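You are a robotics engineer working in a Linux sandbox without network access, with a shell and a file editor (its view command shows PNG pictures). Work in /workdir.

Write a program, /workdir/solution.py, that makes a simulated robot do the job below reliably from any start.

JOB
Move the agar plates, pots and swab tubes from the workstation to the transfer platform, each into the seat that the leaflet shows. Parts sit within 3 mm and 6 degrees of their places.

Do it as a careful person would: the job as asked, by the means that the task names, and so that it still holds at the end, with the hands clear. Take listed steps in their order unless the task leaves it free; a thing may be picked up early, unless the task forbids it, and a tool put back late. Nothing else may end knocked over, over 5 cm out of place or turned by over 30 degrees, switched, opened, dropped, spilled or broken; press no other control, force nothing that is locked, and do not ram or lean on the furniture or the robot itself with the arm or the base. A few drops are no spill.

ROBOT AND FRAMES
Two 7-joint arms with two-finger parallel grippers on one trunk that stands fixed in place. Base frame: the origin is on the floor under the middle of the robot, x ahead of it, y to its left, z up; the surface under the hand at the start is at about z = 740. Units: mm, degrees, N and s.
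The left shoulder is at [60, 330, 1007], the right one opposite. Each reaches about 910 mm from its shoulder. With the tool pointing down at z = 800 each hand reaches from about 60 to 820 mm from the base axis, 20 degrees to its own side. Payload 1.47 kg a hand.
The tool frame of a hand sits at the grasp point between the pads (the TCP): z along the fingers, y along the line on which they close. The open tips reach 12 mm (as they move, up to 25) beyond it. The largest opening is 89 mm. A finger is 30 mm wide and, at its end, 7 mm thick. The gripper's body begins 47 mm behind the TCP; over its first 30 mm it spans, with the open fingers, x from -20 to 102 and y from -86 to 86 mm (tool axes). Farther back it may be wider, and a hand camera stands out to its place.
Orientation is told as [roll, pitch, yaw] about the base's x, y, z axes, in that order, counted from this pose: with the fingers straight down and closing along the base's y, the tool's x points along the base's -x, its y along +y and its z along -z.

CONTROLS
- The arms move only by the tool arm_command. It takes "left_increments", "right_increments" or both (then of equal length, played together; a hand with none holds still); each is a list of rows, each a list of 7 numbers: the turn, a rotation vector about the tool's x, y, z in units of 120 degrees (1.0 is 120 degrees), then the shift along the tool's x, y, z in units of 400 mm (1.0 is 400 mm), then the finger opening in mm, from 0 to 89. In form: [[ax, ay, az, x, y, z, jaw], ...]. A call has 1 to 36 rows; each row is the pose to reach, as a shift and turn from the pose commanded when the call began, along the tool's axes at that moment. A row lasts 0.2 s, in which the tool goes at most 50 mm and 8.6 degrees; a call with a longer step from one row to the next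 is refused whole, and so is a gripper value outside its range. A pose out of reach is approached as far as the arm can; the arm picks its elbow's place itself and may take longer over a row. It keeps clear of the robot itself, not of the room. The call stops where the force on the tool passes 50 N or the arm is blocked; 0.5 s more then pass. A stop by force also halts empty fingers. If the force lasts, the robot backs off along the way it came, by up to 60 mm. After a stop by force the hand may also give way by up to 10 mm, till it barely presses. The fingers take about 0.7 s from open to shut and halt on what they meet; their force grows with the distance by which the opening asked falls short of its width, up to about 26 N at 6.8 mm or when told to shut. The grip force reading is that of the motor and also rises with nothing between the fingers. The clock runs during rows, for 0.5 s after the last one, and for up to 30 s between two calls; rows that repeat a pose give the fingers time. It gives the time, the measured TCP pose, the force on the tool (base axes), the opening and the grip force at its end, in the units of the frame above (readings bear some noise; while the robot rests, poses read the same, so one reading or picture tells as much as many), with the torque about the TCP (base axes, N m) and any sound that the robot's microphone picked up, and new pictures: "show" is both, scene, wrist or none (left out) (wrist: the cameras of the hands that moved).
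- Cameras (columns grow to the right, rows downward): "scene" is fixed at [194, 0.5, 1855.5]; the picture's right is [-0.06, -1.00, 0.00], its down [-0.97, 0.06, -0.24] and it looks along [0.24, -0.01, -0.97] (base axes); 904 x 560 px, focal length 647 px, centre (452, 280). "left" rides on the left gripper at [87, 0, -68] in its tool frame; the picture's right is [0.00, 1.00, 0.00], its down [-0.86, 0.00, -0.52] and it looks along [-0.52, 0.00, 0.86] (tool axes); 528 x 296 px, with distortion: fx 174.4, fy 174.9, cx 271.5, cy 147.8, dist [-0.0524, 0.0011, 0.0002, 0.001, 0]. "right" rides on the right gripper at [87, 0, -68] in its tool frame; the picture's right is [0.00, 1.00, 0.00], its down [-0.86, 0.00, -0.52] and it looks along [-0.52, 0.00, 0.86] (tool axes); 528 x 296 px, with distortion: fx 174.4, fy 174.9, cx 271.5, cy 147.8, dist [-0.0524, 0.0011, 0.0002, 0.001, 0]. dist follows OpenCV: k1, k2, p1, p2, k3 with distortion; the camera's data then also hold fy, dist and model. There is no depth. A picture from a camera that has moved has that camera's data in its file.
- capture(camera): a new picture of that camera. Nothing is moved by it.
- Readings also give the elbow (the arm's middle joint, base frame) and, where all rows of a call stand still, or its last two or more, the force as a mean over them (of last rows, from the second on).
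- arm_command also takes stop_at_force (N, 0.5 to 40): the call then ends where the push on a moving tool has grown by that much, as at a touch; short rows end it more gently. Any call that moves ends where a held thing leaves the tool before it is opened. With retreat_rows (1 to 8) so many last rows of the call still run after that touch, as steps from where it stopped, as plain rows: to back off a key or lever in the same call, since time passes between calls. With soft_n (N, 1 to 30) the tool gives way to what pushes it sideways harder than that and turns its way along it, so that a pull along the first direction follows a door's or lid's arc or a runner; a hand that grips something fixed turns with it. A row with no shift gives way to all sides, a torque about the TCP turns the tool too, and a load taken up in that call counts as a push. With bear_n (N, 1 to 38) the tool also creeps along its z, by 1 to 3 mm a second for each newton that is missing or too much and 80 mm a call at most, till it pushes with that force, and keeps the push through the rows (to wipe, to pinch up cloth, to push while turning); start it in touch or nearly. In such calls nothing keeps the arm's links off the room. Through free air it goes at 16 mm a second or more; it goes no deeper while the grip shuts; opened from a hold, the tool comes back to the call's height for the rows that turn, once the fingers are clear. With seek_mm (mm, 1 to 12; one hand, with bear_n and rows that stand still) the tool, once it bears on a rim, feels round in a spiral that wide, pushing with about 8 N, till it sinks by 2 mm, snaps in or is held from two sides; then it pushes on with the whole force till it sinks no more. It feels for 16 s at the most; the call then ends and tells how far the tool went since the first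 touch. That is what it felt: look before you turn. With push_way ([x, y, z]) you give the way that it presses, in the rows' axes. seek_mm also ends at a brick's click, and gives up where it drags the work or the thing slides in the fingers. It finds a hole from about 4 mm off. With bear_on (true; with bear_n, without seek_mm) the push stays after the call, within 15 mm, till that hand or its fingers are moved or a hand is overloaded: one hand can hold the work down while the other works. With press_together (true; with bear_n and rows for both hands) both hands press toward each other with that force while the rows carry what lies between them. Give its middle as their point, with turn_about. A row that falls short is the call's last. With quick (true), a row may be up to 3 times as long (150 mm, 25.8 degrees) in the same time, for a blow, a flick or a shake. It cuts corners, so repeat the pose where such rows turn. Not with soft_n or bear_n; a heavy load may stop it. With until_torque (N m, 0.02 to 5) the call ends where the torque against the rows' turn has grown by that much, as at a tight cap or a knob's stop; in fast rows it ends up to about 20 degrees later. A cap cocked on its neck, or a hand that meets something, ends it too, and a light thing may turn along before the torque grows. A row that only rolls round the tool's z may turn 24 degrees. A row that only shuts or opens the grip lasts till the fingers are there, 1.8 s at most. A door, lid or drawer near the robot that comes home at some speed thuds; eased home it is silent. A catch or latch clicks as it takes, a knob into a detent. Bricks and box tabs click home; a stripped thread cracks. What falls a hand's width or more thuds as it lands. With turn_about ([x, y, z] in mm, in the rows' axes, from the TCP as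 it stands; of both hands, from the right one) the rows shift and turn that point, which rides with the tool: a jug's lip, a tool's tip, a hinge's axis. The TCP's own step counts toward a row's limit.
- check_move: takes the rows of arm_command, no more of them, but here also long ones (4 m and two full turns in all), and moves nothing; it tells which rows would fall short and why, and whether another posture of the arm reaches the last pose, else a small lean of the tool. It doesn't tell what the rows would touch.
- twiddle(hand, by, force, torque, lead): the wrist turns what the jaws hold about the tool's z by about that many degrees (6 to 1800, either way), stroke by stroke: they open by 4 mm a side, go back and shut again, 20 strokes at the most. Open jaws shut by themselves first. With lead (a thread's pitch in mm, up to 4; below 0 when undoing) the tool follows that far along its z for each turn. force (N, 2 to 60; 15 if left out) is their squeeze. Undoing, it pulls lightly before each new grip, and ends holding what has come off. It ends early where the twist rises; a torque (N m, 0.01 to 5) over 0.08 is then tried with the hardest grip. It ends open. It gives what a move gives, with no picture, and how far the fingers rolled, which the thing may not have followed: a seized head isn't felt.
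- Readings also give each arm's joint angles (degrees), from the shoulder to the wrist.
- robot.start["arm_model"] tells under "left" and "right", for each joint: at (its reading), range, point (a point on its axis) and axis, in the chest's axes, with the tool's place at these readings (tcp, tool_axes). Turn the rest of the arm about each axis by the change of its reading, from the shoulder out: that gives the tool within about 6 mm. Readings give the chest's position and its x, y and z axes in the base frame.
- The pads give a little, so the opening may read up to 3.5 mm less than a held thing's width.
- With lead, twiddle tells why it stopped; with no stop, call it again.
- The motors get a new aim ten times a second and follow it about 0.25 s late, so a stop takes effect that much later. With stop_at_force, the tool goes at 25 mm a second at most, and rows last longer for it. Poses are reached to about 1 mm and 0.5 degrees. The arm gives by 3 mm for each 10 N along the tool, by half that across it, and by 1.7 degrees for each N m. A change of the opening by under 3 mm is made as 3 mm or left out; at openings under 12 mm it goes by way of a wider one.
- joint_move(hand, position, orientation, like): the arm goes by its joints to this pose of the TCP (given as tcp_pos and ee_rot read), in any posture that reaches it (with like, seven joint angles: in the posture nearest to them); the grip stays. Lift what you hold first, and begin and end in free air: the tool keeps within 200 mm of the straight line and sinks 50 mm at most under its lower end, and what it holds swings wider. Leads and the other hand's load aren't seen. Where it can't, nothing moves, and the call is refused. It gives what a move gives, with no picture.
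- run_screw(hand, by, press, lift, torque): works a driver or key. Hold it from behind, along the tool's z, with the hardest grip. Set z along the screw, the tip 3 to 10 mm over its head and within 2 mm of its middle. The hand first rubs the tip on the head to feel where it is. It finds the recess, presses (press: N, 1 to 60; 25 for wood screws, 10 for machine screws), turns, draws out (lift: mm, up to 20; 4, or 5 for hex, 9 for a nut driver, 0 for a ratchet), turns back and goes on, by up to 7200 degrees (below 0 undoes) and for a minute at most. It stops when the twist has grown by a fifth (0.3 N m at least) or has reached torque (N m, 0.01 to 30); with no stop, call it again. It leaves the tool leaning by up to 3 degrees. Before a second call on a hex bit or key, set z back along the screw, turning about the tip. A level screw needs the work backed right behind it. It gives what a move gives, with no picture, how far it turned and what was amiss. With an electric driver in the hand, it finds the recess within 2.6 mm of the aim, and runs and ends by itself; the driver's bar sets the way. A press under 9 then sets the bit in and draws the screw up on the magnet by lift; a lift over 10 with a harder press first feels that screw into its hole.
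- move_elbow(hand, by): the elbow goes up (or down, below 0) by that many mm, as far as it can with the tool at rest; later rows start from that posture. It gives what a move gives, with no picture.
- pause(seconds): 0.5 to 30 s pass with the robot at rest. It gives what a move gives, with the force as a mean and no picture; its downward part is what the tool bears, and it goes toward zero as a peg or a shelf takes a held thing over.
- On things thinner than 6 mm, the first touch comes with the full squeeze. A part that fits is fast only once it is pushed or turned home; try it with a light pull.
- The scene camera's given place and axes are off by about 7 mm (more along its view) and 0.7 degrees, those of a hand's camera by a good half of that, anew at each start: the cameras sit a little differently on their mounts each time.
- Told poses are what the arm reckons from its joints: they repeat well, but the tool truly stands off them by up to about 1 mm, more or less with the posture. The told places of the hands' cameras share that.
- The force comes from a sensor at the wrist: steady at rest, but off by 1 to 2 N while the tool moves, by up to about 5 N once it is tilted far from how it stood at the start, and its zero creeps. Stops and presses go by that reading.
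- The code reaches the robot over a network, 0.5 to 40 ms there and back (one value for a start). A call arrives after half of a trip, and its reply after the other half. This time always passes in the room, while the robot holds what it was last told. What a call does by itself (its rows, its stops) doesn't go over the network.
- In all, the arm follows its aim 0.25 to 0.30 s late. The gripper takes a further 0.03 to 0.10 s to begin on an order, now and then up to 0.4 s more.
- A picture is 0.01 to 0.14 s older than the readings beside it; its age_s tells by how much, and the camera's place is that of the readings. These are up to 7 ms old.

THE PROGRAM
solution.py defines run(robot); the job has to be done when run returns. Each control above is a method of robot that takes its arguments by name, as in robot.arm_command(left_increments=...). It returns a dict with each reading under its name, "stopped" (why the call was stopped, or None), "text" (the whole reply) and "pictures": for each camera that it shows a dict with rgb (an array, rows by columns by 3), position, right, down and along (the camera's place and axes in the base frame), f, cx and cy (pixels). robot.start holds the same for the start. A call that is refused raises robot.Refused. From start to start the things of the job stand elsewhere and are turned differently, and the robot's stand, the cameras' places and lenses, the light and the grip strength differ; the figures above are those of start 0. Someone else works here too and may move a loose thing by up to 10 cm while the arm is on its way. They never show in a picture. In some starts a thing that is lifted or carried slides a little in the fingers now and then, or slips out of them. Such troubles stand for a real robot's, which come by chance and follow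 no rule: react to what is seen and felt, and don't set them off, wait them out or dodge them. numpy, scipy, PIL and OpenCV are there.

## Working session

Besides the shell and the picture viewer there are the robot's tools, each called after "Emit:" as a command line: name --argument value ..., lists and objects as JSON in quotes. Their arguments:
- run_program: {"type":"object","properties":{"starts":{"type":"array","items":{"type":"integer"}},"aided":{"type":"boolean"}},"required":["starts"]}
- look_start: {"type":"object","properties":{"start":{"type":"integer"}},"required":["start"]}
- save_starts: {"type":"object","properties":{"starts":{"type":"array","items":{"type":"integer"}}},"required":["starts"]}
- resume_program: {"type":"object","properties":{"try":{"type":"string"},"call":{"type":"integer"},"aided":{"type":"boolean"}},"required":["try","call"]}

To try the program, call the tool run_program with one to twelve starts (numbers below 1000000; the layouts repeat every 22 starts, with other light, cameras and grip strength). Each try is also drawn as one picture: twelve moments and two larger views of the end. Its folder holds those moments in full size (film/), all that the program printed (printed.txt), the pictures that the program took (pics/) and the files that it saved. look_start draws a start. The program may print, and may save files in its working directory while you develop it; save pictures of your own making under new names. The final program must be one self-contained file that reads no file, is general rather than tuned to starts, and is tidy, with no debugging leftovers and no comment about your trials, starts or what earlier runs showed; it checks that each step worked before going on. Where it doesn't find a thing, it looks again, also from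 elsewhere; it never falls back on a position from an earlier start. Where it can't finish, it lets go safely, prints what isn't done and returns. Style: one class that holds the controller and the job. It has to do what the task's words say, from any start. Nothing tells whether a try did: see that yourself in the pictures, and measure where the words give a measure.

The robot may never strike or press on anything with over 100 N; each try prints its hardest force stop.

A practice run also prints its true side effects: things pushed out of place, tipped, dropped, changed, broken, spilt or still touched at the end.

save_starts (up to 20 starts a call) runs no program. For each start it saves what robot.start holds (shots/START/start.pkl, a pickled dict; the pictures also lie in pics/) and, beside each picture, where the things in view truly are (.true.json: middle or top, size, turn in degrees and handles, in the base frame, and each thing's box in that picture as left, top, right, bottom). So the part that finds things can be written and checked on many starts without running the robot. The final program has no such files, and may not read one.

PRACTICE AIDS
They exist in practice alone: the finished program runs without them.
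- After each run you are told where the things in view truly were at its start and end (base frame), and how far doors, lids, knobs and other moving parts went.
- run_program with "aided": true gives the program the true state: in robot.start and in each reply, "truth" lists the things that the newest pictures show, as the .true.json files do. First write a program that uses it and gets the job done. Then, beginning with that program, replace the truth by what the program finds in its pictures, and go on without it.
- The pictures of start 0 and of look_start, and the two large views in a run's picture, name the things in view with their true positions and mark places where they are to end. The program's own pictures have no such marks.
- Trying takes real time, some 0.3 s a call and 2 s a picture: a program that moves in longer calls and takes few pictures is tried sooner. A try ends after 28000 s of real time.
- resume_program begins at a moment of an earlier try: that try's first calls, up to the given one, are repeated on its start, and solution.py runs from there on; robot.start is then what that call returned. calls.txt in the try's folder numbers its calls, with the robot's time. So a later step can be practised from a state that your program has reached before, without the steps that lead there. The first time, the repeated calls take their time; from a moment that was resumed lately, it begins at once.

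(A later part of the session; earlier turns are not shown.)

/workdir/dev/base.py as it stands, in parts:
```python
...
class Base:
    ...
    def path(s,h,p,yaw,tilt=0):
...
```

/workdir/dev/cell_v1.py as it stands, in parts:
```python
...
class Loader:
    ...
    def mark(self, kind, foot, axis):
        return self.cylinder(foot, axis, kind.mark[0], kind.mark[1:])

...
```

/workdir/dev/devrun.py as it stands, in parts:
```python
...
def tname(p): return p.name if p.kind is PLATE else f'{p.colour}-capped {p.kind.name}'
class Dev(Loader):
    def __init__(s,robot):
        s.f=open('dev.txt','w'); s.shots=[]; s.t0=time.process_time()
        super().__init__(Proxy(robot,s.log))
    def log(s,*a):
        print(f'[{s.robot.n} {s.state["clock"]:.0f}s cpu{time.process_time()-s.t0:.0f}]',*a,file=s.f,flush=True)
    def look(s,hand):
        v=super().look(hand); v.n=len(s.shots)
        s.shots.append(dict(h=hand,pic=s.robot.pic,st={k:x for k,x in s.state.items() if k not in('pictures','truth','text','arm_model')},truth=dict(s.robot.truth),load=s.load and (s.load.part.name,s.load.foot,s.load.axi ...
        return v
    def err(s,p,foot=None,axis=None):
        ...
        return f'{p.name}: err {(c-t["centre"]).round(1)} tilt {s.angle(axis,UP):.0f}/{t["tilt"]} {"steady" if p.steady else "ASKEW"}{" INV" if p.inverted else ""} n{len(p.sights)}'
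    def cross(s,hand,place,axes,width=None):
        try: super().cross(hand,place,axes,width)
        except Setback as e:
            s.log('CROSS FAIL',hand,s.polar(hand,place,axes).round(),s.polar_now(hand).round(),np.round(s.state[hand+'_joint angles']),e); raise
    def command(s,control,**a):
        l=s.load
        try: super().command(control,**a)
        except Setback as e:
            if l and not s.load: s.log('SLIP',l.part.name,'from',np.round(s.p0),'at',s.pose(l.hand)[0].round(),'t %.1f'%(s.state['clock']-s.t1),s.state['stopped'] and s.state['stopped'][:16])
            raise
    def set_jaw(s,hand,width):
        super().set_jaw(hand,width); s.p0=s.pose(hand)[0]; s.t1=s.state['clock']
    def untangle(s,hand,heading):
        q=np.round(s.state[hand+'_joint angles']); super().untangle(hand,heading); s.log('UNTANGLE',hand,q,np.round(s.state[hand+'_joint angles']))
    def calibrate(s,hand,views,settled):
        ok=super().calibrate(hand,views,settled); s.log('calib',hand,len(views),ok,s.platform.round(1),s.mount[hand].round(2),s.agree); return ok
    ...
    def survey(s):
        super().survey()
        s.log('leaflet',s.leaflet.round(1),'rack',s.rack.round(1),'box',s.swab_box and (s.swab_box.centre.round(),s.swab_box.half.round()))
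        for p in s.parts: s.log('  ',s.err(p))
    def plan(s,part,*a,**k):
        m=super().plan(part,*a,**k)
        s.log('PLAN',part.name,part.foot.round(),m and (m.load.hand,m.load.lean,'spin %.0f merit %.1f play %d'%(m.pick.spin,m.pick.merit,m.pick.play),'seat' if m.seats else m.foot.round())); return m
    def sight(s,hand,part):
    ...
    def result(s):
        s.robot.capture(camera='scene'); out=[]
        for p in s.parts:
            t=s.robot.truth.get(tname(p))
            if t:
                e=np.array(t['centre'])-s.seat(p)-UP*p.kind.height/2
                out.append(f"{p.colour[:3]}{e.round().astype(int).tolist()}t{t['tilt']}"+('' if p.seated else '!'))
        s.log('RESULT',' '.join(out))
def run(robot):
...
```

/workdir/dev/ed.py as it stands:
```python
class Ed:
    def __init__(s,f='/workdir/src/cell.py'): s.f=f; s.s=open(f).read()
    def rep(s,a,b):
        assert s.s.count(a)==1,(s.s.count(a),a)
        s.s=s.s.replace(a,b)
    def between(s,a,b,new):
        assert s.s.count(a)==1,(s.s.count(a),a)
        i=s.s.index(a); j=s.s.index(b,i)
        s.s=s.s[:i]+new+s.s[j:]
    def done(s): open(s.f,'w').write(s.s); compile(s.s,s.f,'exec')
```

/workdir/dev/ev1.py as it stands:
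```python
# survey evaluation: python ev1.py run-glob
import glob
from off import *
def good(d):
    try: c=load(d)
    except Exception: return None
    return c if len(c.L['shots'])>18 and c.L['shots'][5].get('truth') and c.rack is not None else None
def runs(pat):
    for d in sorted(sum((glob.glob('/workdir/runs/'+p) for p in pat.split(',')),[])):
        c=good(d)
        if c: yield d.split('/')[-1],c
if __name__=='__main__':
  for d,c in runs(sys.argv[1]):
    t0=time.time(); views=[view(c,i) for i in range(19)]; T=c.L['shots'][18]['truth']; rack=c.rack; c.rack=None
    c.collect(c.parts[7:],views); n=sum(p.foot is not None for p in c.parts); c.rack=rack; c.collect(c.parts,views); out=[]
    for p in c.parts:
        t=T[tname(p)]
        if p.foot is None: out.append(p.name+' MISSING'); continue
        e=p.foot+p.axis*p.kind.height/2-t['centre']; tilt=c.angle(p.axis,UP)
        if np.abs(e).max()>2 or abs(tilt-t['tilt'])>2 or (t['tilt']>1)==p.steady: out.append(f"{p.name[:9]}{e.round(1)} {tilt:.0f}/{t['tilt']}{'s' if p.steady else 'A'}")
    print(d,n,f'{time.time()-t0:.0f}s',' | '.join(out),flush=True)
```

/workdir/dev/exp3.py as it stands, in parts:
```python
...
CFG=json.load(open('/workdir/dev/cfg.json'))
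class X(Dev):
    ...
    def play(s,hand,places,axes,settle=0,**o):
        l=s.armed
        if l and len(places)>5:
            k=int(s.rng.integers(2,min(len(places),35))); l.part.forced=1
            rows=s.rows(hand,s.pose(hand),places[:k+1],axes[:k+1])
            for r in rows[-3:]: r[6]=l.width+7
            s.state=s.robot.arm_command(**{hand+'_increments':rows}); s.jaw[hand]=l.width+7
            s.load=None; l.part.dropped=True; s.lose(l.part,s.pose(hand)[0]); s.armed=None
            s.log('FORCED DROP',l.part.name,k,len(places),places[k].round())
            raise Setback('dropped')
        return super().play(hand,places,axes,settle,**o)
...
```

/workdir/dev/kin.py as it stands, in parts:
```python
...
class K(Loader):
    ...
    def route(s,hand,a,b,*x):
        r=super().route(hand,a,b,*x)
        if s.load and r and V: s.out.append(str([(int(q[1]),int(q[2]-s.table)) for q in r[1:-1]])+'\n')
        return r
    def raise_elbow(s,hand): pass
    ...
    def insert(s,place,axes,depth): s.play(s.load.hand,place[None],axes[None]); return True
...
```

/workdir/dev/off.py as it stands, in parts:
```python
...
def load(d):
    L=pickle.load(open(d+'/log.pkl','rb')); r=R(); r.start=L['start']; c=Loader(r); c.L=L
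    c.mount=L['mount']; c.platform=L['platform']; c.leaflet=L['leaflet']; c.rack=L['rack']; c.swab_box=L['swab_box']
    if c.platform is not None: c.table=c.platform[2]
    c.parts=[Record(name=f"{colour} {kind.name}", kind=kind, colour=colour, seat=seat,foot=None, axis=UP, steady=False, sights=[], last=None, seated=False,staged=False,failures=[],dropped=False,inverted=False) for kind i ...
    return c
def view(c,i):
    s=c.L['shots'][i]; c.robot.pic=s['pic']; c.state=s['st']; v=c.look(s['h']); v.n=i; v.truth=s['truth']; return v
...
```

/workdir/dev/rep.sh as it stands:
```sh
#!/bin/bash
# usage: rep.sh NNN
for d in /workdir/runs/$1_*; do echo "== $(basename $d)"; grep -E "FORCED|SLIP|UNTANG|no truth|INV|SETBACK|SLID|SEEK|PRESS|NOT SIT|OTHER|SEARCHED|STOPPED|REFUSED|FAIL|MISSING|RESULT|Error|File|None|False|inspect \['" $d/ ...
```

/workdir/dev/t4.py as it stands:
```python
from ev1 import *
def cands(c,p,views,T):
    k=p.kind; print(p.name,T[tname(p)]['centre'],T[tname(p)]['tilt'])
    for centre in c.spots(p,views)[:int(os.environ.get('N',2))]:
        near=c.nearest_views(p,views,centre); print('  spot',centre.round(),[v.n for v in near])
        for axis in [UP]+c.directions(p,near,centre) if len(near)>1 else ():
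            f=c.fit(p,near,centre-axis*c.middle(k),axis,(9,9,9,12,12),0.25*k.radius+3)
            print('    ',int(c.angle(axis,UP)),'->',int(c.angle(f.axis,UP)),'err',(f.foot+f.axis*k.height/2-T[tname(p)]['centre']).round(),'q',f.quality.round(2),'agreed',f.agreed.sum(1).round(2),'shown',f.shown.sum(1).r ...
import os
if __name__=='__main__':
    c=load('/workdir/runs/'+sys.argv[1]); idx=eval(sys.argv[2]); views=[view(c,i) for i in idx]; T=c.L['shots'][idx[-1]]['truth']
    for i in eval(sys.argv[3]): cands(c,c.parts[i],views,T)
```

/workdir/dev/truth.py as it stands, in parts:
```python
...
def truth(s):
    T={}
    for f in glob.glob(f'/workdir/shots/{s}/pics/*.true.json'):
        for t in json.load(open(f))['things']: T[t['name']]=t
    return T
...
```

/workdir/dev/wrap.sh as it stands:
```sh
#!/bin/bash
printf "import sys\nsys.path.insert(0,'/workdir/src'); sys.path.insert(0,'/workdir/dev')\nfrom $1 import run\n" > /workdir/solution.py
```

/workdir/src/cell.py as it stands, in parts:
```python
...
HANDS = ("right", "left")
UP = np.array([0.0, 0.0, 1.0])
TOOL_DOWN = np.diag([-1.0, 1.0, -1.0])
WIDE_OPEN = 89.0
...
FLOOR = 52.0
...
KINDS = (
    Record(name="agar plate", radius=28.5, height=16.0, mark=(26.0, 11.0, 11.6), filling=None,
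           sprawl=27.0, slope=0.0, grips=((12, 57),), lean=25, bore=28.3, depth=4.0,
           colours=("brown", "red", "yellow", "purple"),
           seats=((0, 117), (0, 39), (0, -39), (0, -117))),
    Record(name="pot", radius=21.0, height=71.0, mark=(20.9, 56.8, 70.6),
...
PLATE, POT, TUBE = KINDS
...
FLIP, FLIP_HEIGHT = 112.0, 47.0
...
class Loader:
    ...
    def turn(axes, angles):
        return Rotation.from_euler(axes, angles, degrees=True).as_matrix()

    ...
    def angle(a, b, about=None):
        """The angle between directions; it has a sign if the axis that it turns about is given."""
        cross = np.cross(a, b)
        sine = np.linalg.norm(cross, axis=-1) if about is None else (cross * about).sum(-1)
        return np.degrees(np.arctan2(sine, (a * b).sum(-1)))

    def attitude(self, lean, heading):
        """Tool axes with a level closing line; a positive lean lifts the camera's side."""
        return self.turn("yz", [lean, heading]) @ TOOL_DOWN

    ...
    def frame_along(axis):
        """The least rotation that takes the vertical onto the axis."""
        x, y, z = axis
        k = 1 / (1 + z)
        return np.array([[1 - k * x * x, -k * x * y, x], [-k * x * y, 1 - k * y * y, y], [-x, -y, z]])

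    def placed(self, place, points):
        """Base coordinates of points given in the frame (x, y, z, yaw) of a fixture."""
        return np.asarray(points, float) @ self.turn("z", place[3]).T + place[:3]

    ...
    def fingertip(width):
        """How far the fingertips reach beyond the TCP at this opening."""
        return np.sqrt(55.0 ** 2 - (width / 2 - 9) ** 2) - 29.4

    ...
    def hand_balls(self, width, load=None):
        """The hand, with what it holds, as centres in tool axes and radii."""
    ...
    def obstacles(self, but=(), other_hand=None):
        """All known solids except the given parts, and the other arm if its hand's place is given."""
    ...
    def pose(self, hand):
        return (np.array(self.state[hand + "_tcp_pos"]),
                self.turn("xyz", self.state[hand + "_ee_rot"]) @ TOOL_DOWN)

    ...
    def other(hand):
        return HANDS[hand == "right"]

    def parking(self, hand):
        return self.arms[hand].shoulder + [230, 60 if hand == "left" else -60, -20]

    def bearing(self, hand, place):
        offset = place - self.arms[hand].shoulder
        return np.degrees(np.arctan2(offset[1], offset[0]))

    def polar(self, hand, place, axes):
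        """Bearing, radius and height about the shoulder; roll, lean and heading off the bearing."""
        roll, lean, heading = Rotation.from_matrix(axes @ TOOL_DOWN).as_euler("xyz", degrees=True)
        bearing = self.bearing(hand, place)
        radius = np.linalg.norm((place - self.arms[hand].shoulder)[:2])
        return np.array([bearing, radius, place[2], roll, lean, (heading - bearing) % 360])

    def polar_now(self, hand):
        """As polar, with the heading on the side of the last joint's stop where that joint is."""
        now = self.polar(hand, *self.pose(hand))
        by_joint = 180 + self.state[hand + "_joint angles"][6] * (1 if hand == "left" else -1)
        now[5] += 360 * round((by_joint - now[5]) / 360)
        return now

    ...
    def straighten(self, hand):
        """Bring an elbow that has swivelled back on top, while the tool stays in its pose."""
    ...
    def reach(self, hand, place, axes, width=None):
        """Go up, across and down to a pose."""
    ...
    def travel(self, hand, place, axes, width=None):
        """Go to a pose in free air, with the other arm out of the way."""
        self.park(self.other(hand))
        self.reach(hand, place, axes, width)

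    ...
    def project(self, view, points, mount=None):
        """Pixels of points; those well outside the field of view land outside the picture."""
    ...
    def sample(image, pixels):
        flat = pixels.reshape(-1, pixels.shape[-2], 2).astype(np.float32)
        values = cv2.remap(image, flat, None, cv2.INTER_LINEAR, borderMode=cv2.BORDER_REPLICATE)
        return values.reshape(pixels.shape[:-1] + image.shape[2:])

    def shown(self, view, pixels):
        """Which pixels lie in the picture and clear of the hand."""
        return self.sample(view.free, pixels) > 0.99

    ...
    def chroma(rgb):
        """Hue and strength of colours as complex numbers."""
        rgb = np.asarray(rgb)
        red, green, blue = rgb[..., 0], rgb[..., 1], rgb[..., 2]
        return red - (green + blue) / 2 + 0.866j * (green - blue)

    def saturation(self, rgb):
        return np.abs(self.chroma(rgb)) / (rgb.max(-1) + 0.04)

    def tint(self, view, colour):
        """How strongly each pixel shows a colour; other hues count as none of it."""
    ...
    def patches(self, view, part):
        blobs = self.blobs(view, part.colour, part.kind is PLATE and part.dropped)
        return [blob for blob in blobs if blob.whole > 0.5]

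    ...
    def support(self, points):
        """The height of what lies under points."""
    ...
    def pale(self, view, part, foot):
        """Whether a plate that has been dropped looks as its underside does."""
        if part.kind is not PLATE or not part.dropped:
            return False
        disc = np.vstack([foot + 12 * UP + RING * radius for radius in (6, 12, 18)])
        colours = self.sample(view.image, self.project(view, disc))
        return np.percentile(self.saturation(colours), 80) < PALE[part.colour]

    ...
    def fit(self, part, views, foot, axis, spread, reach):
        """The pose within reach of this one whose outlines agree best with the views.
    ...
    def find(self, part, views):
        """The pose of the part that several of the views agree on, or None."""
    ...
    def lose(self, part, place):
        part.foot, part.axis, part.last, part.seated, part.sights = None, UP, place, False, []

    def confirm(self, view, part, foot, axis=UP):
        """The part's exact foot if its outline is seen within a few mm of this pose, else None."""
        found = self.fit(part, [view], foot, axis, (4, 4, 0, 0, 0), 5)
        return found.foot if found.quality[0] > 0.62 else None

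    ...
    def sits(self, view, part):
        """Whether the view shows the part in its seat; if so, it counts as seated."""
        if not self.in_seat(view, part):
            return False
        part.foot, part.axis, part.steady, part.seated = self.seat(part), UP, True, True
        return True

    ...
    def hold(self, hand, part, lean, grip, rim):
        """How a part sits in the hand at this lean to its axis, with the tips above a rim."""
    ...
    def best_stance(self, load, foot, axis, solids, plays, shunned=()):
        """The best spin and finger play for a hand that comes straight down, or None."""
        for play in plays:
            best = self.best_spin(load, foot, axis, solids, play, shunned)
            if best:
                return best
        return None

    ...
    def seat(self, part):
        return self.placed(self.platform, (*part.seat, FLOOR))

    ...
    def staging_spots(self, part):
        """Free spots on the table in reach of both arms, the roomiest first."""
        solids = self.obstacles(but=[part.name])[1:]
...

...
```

View /workdir/v/m.png

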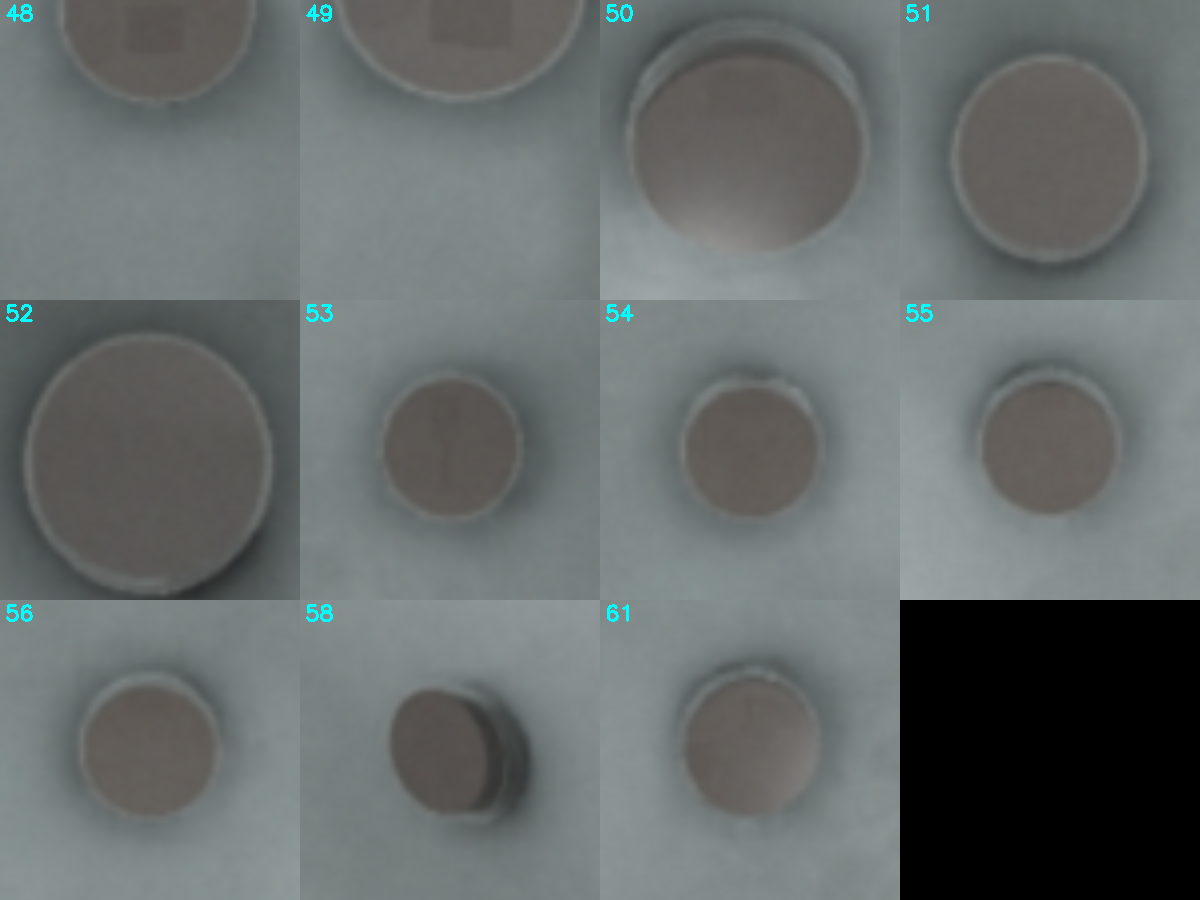

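```bash
cd /workdir/dev; python - <<'EOF'
from ev1 import *
c=load('/workdir/runs/017_start1')
for n in (50,51,52,53,54,55,56,58,61):
    v=view(c,n); ctr=np.array([380,-95,752.])
    a=c.sample(v.image,c.project(v,np.vstack([ctr+RING*r for r in (6,12,18)]))); b=c.sample(v.image,c.project(v,ctr+RING*50-12*UP))
    ch=c.chroma(a); t=c.sample(c.tint(v,'brown'),c.project(v,np.vstack([ctr+RING*r for r in (6,12,18)])))
    print(n,np.median(a,0).round(2),'chroma %.3f hue %.0f±%.0f'%(abs(ch.mean()),np.degrees(np.angle(ch.mean())),np.degrees(np.std(np.angle(ch)))),'sat %.3f'%np.percentile(c.saturation(a),70),'tint',np.percentile(t,[10,50,90]).round(3),'table',np.round(c.chroma(b).mean(),3))
v=view(c,17); 
for name,pt in (('mat',c.placed(c.rack,(-60,-40,6))),('row',c.placed(c.platform,(-30,0,56)))):
  for n in (1,3,7,16,17):
    v=view(c,n); px=c.project(v,pt+RING*5)
    if c.shown(v,px).all(): a=c.sample(v.image,px); print(name,n,a.mean(0).round(2),np.round(c.chroma(a).mean(),3))
EOF
```

```text
50 [0.68 0.66 0.64] chroma 0.030 hue 33±6 sat 0.048 tint [0.02  0.029 0.036] table (-0.059-0.001j)
51 [0.67 0.65 0.62] chroma 0.035 hue 33±4 sat 0.052 tint [0.028 0.034 0.037] table (-0.055+0.004j)
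52 [0.6  0.59 0.57] chroma 0.027 hue 37±6 sat 0.045 tint [0.02  0.025 0.03 ] table (-0.043+0.004j)
53 [0.6  0.57 0.55] chroma 0.046 hue 26±4 sat 0.073 tint [0.042 0.045 0.049] table (-0.057-0.001j)
54 [0.65 0.61 0.58] chroma 0.056 hue 25±3 sat 0.083 tint [0.051 0.056 0.06 ] table (-0.064-0.001j)
55 [0.68 0.64 0.62] chroma 0.053 hue 26±3 sat 0.076 tint [0.048 0.053 0.056] table (-0.065-0.001j)
56 [0.66 0.63 0.6 ] chroma 0.052 hue 27±3 sat 0.076 tint [0.046 0.051 0.055] table (-0.063-0.001j)
58 [0.57 0.54 0.52] chroma 0.044 hue 23±4 sat 0.075 tint [0.04  0.044 0.049] table (-0.056-0.001j)
61 [0.68 0.65 0.63] chroma 0.044 hue 26±4 sat 0.066 tint [0.036 0.043 0.05 ] table (-0.063-0.001j)
mat 1 [0.56 0.58 0.56] (-0.008+0.012j)
mat 3 [0.6  0.61 0.6 ] (-0.008+0.008j)
mat 7 [0.64 0.66 0.65] (-0.009+0.009j)
mat 16 [0.57 0.57 0.57] (-0.004+0.005j)
mat 17 [0.56 0.57 0.56] (-0.011+0.005j)
row 1 [1.   1.02 1.02] (-0.017+0.006j)
row 3 [1.08 1.11 1.1 ] (-0.022+0.001j)
row 7 [1.06 1.09 1.08] (-0.019+0.011j)
```

```bash
cd /workdir/dev; python - <<'EOF'
from t4 import *
c=load('/workdir/runs/017_start1'); p=c.parts[3]; p.dropped=True
views=[view(c,n) for n in range(50,62)]
for v in views:
    px=c.project(v,np.array([[380,-95,752.]]))[0]
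    print(v.n,len(c.patches(v,p)),[(int(b.area),int(np.linalg.norm(b.middle-px))) for b in c.patches(v,p) if np.linalg.norm(b.middle-px)<30])
cands(c,p,views,views[-1].truth)
EOF
```

```text
50 2 [(1408, 4)]
51 3 [(1419, 1)]
52 9 [(28, 26), (18, 22), (188, 18), (290, 5), (292, 17), (50, 19), (26, 15), (23, 20)]
53 1 [(763, 0)]
54 2 [(733, 0)]
55 1 [(736, 1)]
56 2 [(727, 0)]
57 0 []
58 1 [(493, 0)]
59 3 []
60 1 []
61 1 [(720, 1)]
brown agar plate [380.0, -95.0, 748.0] 180
  spot [380. -95. 748.] [50, 52, 51, 55, 53]
     0 -> 1 err [0. 0. 1.] q [0.96] agreed [4.79] shown [5.]
     5 -> 1 err [0. 0. 1.] q [0.96] agreed [4.82] shown [5.]
  spot [375. -92. 800.] [52, 50, 51, 53, 54]
     0 -> 3 err [0. 1. 4.] q [0.89] agreed [4.43] shown [5.]
     85 -> 83 err [-6.  4. 48.] q [0.06] agreed [0.3] shown [5.]
     85 -> 79 err [-6.  4. 56.] q [0.11] agreed [0.56] shown [5.]
     90 -> 72 err [-3.  4. 44.] q [0.17] agreed [0.87] shown [5.]
```

```bash
cd /workdir/dev; python - <<'EOF'
from t4 import *
c=load('/workdir/runs/017_start1'); p=c.parts[3]; p.dropped=True
views=[view(c,n) for n in range(48,62)]
print({k:v['centre'] for k,v in views[-1].truth.items() if 'plate' in k or 'pot' in k})
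cands(c,p,views,views[-1].truth)
f=c.find(p,views); print(f and f.foot)
EOF
```

```text
{'brown agar plate': [380.0, -95.0, 748.0], 'red agar plate': [557.0, -195.0, 800.0], 'yellow agar plate': [557.0, -273.0, 800.0], 'purple agar plate': [557.0, -353.0, 800.0], 'green-capped pot': [716.0, -187.0, 775.0], 'orange-capped pot': [755.0, 312.0, 775.0], 'blue-capped pot': [524.0, 59.0, 781.0], 'pen pot': [909.0, -590.0, 789.0]}
brown agar plate [380.0, -95.0, 748.0] 180
  spot [380. -95. 748.] [50, 52, 49, 51, 48]
     0 -> 0 err [0. 1. 1.] q [0.57] agreed [2.84] shown [5.]
     10 -> 0 err [0. 1. 1.] q [0.57] agreed [2.83] shown [5.]
  spot [375. -92. 800.] [52, 50, 49, 51, 48]
     0 -> 24 err [-3.  4. 33.] q [0.19] agreed [0.93] shown [5.]
     85 -> 80 err [-6.  2. 53.] q [0.05] agreed [0.22] shown [4.6]
     89 -> 89 err [-10.   3.  52.] q [0.03] agreed [0.15] shown [4.7]
     89 -> 79 err [-4. -1. 52.] q [0.07] agreed [0.34] shown [4.6]
None
```

```bash
cd /workdir/dev; cat > /tmp/e.py <<'EOF'
import sys; sys.path.insert(0,'/workdir/dev')
from ed import Ed
e=Ed()
e.between('''    def confirm(self, view''','''    def sits(self''','''    def confirm(self, view, part, foot, axis):
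        """The part's exact pose if its outline is seen within a few mm of this one, else None."""
        found = self.fit(part, [view], foot, axis, (4, 4, 0, 6 * (axis[2] < 0.7), 0), 5)
        return found if found.quality[0] > 0.62 else None

    def in_seat(self, view, part):
        found = self.confirm(view, part, self.seat(part), UP)
        return (found is not None and not self.pale(view, part, found.foot)
                and np.linalg.norm(found.foot - self.seat(part)) < (2.8 if part.kind is PLATE else 4))

''')
e.between('''        if part.steady and part.axis[2] > 0.7:
            foot = self.confirm''','''        else:
            found = self.fit(part, [view] + part.sights''','''        if part.steady:
            found = self.confirm(view, part, part.foot, part.axis)
            if found:
                part.foot, part.axis, part.last = found.foot, found.axis, found.foot
                part.inverted &= self.pale(view, part, found.foot)
                return True
''')
e.between('''        return Record(hand=hand, part=part, lean=lean, height=height''','''    def best_stance(''','''        return Record(hand=hand, part=part, style=(hand, lean, grip), height=height, width=width,
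                      frame=self.attitude(lean, 0), axis=axis, foot=contact - height * axis)

    def hold_by_ends(self, hand, part, side, offset):
        """How a lying part sits in the hand with a finger on each end, off their middles."""
        width, frame = part.kind.height, self.turn("x", 90 * side) @ TOOL_DOWN
        contact = np.array([offset, 0, self.fingertip(width) - min(part.kind.bore - 2.5, 12)])
        return Record(hand=hand, part=part, style=(hand, side, offset), height=width / 2, width=width,
                      frame=frame, axis=UP @ frame, foot=contact - width / 2 * UP @ frame)

    def stance(self, load, foot, axis, spin):
        """The tool's pose that has the load in the given pose, spun about its axis."""
        axes = self.frame_along(axis) @ self.turn("z", spin) @ load.frame
        return foot - axes @ load.foot, axes

''')
e.rep('''        shut, wide = self.hand_balls(width), self.hand_balls(width + play)
''','''        shut, wide = self.hand_balls(width), self.hand_balls(min(width + play, WIDE_OPEN))
''')
e.rep('''                best = Record(merit=ease[i] + gap, spin=spins[i], play=play)''','''                best = Record(merit=ease[i] + gap, spin=spins[i], play=play, place=places[i],
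                              axes=axes[i])''')
e.between('''    def moves(self, part, stage):''','''    # ---------------------------------------------------------------- picking and placing''','''    def beds(self, part, spots):
        """Poses of the part lying on these spots, turned so that the seating arm can take it."""
        for spot, swing in product(spots, (60, 100, -100, -60)):
            axis = self.turn("yz", [90, self.bearing(self.seater, spot) + swing]) @ UP
            yield spot + part.kind.radius * UP - axis * part.kind.height / 2, axis

    def moves(self, part, stage):
        """The moves to consider for a part, best first, each as a hold and the goal's pose."""
        kind, lying, spots = part.kind, part.axis[2] < 0.7, self.staging_spots(part)
        leans = (60, 68) if lying else (0, 15, 25, 35, 45, 55, 62)
        rim = 4 if part.steady and self.support(part.foot) < self.table + FLOOR - 1 else 6
        ready = kind is TUBE or (part.steady and not part.inverted and not lying)
        direct = [(self.hold(self.seater, part, lean, kind.grips[0], 6), self.seat(part), UP)
                  for lean in leans if ready and not stage]
        gentle = sum(lean <= kind.lean or lying for lean in leans)
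        yield from direct[:gentle]
        if part.inverted and part.steady and not stage:
            for hand, spot, azimuth in product(HANDS, spots, range(0, 360, 45)):
                yield (self.hold(hand, part, leans[-1], kind.grips[0], rim),
                       spot + FLIP_HEIGHT * UP, self.turn("yz", [FLIP, azimuth]) @ UP)
        if kind is not TUBE and (stage or not ready or not part.staged):
            for lean, hand, spot in product(leans, HANDS, spots):
                yield self.hold(hand, part, lean, kind.grips[0], rim), spot, UP
        yield from direct[gentle:]
        if lying or (kind is TUBE and not part.steady):
            holds = [self.hold(hand, part, lean, grip, rim) for lean, grip, hand in product(
                (90, -90, 115, -65, 65, -115, 135, -45, 45), kind.grips, HANDS)]
            holds += [self.hold_by_ends(hand, part, side, offset)
                      for offset, hand, side in product((0, 9, -9), HANDS, (1, -1)) if lying]
            for load, bed in product(holds, self.beds(part, spots[:2])):
                yield load, *bed

    def plan(self, part, stage=False):
        """The easiest move that takes the part to its seat or nearer to it, or None."""
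        picks = {}
        for load, foot, axis in self.moves(part, stage):
            hand, key = load.hand, (load.style, *load.foot)
            solids = self.obstacles([part.name], self.parking(self.other(hand)))
            if key not in picks:
                shunned = [spin for style, place, spin in part.failures
                           if style == load.style and np.linalg.norm(place - part.foot) < 15]
                picks[key] = len(shunned) < 2 and self.best_stance(
                    load, part.foot, part.axis, solids, (18, 9), shunned)
            pick = picks[key]
            put = pick and self.best_stance(load, foot, axis, solids, (8,))
            if put and self.route(hand, self.polar(hand, pick.place + 36 * UP, pick.axes),
                                  self.polar(hand, put.place + 45 * UP, put.axes),
                                  self.hand_balls(load.width, load), solids, True):
                return Record(load=load, pick=pick, foot=foot, axis=axis,
                              seats=np.array_equal(foot, self.seat(part)))
        return None

''')
e.rep('''            part.absent.append(foot + axis * np.mean(part.kind.mark[1:]))
''','')
e.between('''        closing = self.frame_along(part.axis).T''','''    def pick(self''','''        spun = self.frame_along(part.axis).T @ axes @ load.frame.T
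        spin = np.degrees(np.arctan2(spun[1, 0] - spun[0, 1], spun[0, 0] + spun[1, 1]))
        return self.stance(load, part.foot, part.axis, spin)

''')
e.rep('''        hand, part, width = load.hand, load.part, load.width
        place, axes = self.stance(load, part.foot, part.axis, stance.spin)
        self.travel(hand, place + 85 * UP, axes, width + stance.play)''','''        hand, part, width, axes = load.hand, load.part, load.width, stance.axes
        self.travel(hand, stance.place + 85 * UP, axes, min(width + stance.play, WIDE_OPEN))''')
e.rep("self.load, part.seated, part.absent = load, False, []","self.load, part.seated = load, False")
e.rep('''        stance = self.best_stance(load, foot, axis, self.obstacles(), (14, 8))
''','''        solids = self.obstacles(other_hand=self.parking(self.other(hand)))
        stance = self.best_stance(load, foot, axis, solids, (14, 8))
''')
e.rep('''        place, axes = self.stance(load, foot, axis, stance.spin)
        self.travel(hand, place + (depth + 24) * UP, axes)''','''        place, axes = stance.place, stance.axes
        self.travel(hand, place + (depth + 24) * UP, axes)''')
e.rep("part.foot, part.axis, part.steady = foot, axis, axis[2] > 0.99","part.foot, part.axis, part.steady = foot, axis, True")
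e.between('''        poses = [(spot, UP) for spot in self.staging_spots(part)[:1]]''','''        for foot, axis in poses:''','''        spots, back = self.staging_spots(part), [(part.foot, part.axis)]
        if part.kind is not TUBE:
            poses = [(spot, UP) for spot in spots] + back
        else:
            poses = back * (part.steady and part.axis[2] > 0.7) + list(self.beds(part, spots)) + back
''')
e.between('''        hand, part = move.load.hand, move.load.part
        try:''','''        part.staged = not move.seats''','''        hand, part = move.load.hand, move.load.part
        start = part.foot
        try:
            if not self.pick(move.load, move.pick):
                return
            self.put(move.foot, move.axis)
        except Setback:
            part.failures.append((move.load.style, start, move.pick.spin))
            if not (self.load or part.steady or part.foot is None):
                self.lose(part, start)
            raise
''')
e.done()
EOF
python /tmp/e.py; cat kin.py; cat cover.py | head -60
```

```text
import sys,glob; sys.path.insert(0,'/workdir/dev')
from cover import *
import cell,os; V=os.environ.get('V')
class K(Loader):
    def play(s,hand,places,axes,settle=0,**o):
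        s.parked.discard(hand); st=s.state=dict(s.state); st[hand+'_tcp_pos']=places[-1]
        st[hand+'_ee_rot']=Rotation.from_matrix(axes[-1]@TOOL_DOWN).as_euler('xyz',degrees=True)
        h=s.polar(hand,places[-1],axes[-1])[5]; st[hand+'_joint angles']=[0,0,0,0,0,60,(h-180)*(1 if hand=='left' else -1)]
        st[hand+'_width']=s.jaw[hand] or s.w; s.rowsn+=len(places); return False
    def route(s,hand,a,b,*x):
        r=super().route(hand,a,b,*x)
        if s.load and r and V: s.out.append(str([(int(q[1]),int(q[2]-s.table)) for q in r[1:-1]])+'\n')
        return r
    def raise_elbow(s,hand): pass
    def pick(s,load,stance): s.w=load.width; return super().pick(load,stance)
    def insert(s,place,axes,depth): s.play(s.load.hand,place[None],axes[None]); return True
    def sight(s,*a): return True
    def look(s,h): return None
    def in_seat(s,*a): return True
    def follow(s,*a): return True
    def search(s,p): raise Setback('lost')
    def plan(s,part,*a,**k):
        m=super().plan(part,*a,**k); s.out.append(f"{part.colour[:3]}:"+(f"{m.load.hand[0]}{m.load.lean}{'' if m.seats else 's'}" if m else 'NONE')); return m
    def attempt(s,step,*a):
        try: step(*a)
        except Setback as e:
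            if 'lost' not in str(e): s.out.append(f'!{e}')
def kin(r):
    c=world(r); c.__class__=K; c.out=[]; c.rowsn=0; T=c.L['shots'][18]['truth']
    for p in c.parts:
        t=T[tname(p)]
        if t['tilt']>45:
            p.axis=RING[8]; p.foot=np.array(t['centre'])+2*UP-p.axis*35.5
        p.steady=t['tilt']<2
    c.park('right'); c.park('left'); return c
if __name__=='__main__':
    for r in sys.argv[1:]:
        c=kin(r); t=time.time()
        for p in c.parts: c.load_part(p)
        print(r[5:],' '.join(c.out),'rows',c.rowsn,'cpu',round(time.time()-t),flush=True)
import sys; sys.path.insert(0,'/workdir/dev')
from off import *
def world(r,shot=18):
    c=load(r); c.overview=[view(c,i) for i in range(19)]; T=c.L['shots'][shot]['truth']
    for p in c.parts:
        t=T[tname(p)]; p.foot=np.array(t['centre'])-UP*p.kind.height/2; p.steady=True
    c.state=c.L['start']; return c
def show(m): return m and (m.load.hand[0],m.load.lean,m.load.height,'spin %.0f merit %.1f play %d'%(m.pick.spin,m.pick.merit,m.pick.play),'seat' if m.seats else (m.foot.round().tolist(),m.axis.round(2).tolist()))
```

```bash
cd /workdir/dev; python - <<'EOF'
import re
s=open('kin.py').read()
s=s.replace("    def raise_elbow(s,hand): pass\n","    def straighten(s,hand): pass\n")
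s=s.replace("{m.load.hand[0]}{m.load.lean}","{m.load.hand[0]}{m.load.style[1]}")
s=s.replace("p.steady=t['tilt']<2","p.steady=t['tilt']<2 or t['tilt']>80")
open('kin.py','w').write(s)
s=open('cover.py').read()
s=s.replace("m.load.lean,m.load.height","m.load.style[1:]")
open('cover.py','w').write(s)
s=open('devrun.py').read()
a=s.index("    def cross("); b=s.index("    def command(")
s=s[:a]+'''    def reach(s,hand,place,axes,width=None):
        try: super().reach(hand,place,axes,width)
        except Setback as e:
            if 'slipped' not in str(e): s.log('REACH FAIL',hand,s.polar(hand,place,axes).round(),s.polar_now(hand).round(),np.round(s.state[hand+'_joint angles']),e)
            raise
'''+s[b:]
s=s.replace("""        try: super().command(control,**a)
""","""        try:
            super().command(control,**a)
            for h in HANDS:
                s.swiv=max(s.swiv,abs(s.state[h+'_joint angles'][2]))
            if s.platform is not None: s.elb=min(s.elb,s.state['right_elbow'][1]-s.platform[1])
""")
s=s.replace("class Dev(Loader):\n","class Dev(Loader):\n    swiv=0; elb=999; jm=0\n")
a=s.index("    def untangle("); b=s.index("    def calibrate(")
s=s[:a]+'''    def straighten(s,hand):
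        q=np.round(s.state[hand+'_joint angles']); n=s.robot.n; t=s.state['clock']; p=s.pose(hand)[0]; super().straighten(hand)
        if s.robot.n>n: s.jm+=1; s.log('   straighten',hand,q,np.round(s.state[hand+'_joint angles']),'t %.1f'%(s.state['clock']-t),(s.pose(hand)[0]-p).round(),'LOADED' if s.load and s.load.hand==hand else '')
'''+s[b:]
s=s.replace("(m.load.hand,m.load.lean,'spin","(m.load.style,'spin")
s=s.replace("s.log('RESULT',' '.join(out))","s.log('RESULT',' '.join(out)); s.log('STATS swivel %.0f elbow %.0f jm %d'%(s.swiv,s.elb,s.jm))")
s=s.replace("s.log('leaflet',s.leaflet.round(1),'rack',s.rack.round(1),","s.log('leaflet',s.leaflet.round(1),'rack',s.rack is not None and s.rack.round(1),")
open('devrun.py','w').write(s)
s=open('exp3.py').read()
a=s.index("    def cross("); b=s.index("    def play(")
s=s[:a]+'''    def reach(s,hand,place,axes,width=None):
        l=s.load; s.armed=None
        if l and l.hand==hand and getattr(l.part,'forced',0)<CFG.get('n',1) and s.rng.random()<CFG['p'][KINDS.index(l.part.kind)]: s.armed=l
        try: super().reach(hand,place,axes,width)
        finally: s.armed=None
'''+s[b:]
s=s.replace("if l and len(places)>5:","if l and len(places)>5 and s.rng.random()<0.55:").replace("l.part.forced=1","l.part.forced=getattr(l.part,'forced',0)+1")
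open('exp3.py','w').write(s)
EOF
sed -i 's/UNTANG|/STATS|/' rep.sh
(python kin.py ../runs/019_start44 ../runs/019_start47 ../runs/019_start49 ../runs/019_start51 ../runs/019_start52 ../runs/019_start53 ../runs/012_start6 > /tmp/a.txt 2>&1 & python kin.py ../runs/019_start54 ../runs/019_start55 ../runs/019_start56 ../runs/019_start57 ../runs/012_start1 ../runs/012_start2 ../runs/012_start4 > /tmp/b.txt 2>&1; wait); cat /tmp/a.txt /tmp/b.txt | cut -c1-420
```

```text
ns/019_start44 pur:l0s pur:r0 yel:r0 red:r15 bro:r0 blu:r45 ora:r0 gre:r15 gre:r15 bla:r25 pin:r15 rows 770 cpu 6
ns/019_start47 pur:r0 yel:l0s yel:r0 red:l15s red:r0 bro:r0 blu:r0 ora:l0s ora:r0 gre:r15 gre:r25 bla:r25 pin:r25 rows 929 cpu 7
ns/019_start49 pur:r15 yel:r25 red:r0 bro:r0 blu:r15 ora:l35s ora:r0 gre:r45 gre:r15 bla:r25 pin:r15 rows 829 cpu 7
ns/019_start51 pur:r25 yel:r15 red:l35s red:r0 bro:r0 blu:r15 ora:r35 gre:r25 gre:r25 bla:r35 pin:r15 rows 818 cpu 9
ns/019_start52 pur:r15 yel:r0 red:r0 bro:l0s bro:r0 blu:l0s blu:r0 ora:r25 gre:l25s gre:r0 gre:r35 bla:r35 pin:r25 rows 1057 cpu 8
ns/019_start53 pur:NONE blu:l15s pur:l35s pur:r0 yel:l0s yel:r0 red:l0s red:r0 bro:r15 blu:r0 ora:r15 gre:r15 gre:r25 bla:r35 pin:r15 rows 1013 cpu 10
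ns/012_start6 pur:r25 yel:r0 red:r0 bro:r0 blu:r0 ora:r35 gre:r45 gre:r0 bla:r15 pin:r0 rows 777 cpu 7
ns/019_start54 pur:r0 yel:l0s yel:r0 red:l0s red:r0 bro:r0 blu:r15 ora:r15 gre:r15 gre:r25 bla:r35 pin:r25 rows 837 cpu 8
ns/019_start55 pur:l0s pur:r0 yel:r0s yel:r0 red:r15 bro:r0s bro:r0 blu:r15 ora:l15s ora:r0 gre:r0 gre:r25 bla:r25 pin:r25 rows 954 cpu 8
ns/019_start56 pur:r0s pur:r0 yel:l0s yel:r0 red:r0 bro:r0 blu:l0s blu:r0 ora:r15 gre:l45s gre:r0 gre:r15 bla:r25 pin:r15 rows 991 cpu 7
ns/019_start57 pur:l35s pur:r0 yel:r0 red:r0 bro:l0s bro:r0 blu:r25 ora:l25s ora:r0 gre:l0s gre:r0 gre:r25 bla:r35 pin:r15 rows 1072 cpu 11
ns/012_start1 pur:r0 yel:l15s yel:r0 red:r0s red:r0 bro:r25 blu:r0 ora:l0s ora:r0 gre:r0 gre:r15 bla:r25 pin:r15 rows 973 cpu 9
ns/012_start2 pur:l0s pur:r0 yel:r15 red:l15s red:r0 bro:r0 blu:l0s blu:r0 ora:r0 gre:l60s gre:r0 gre:r35 bla:r35 pin:r25 rows 1139 cpu 9
ns/012_start4 pur:r15 yel:r0s yel:r0 red:l25s red:r0 bro:l0s bro:r0 blu:l15s blu:r0 ora:r0 gre:r0s gre:r0 gre:r15 bla:r25 pin:r15 rows 1035 cpu 8
```

```bash
cd /workdir; dev/wrap.sh devrun; cat solution.py
```

```text
import sys
sys.path.insert(0,'/workdir/src'); sys.path.insert(0,'/workdir/dev')
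from devrun import run
```

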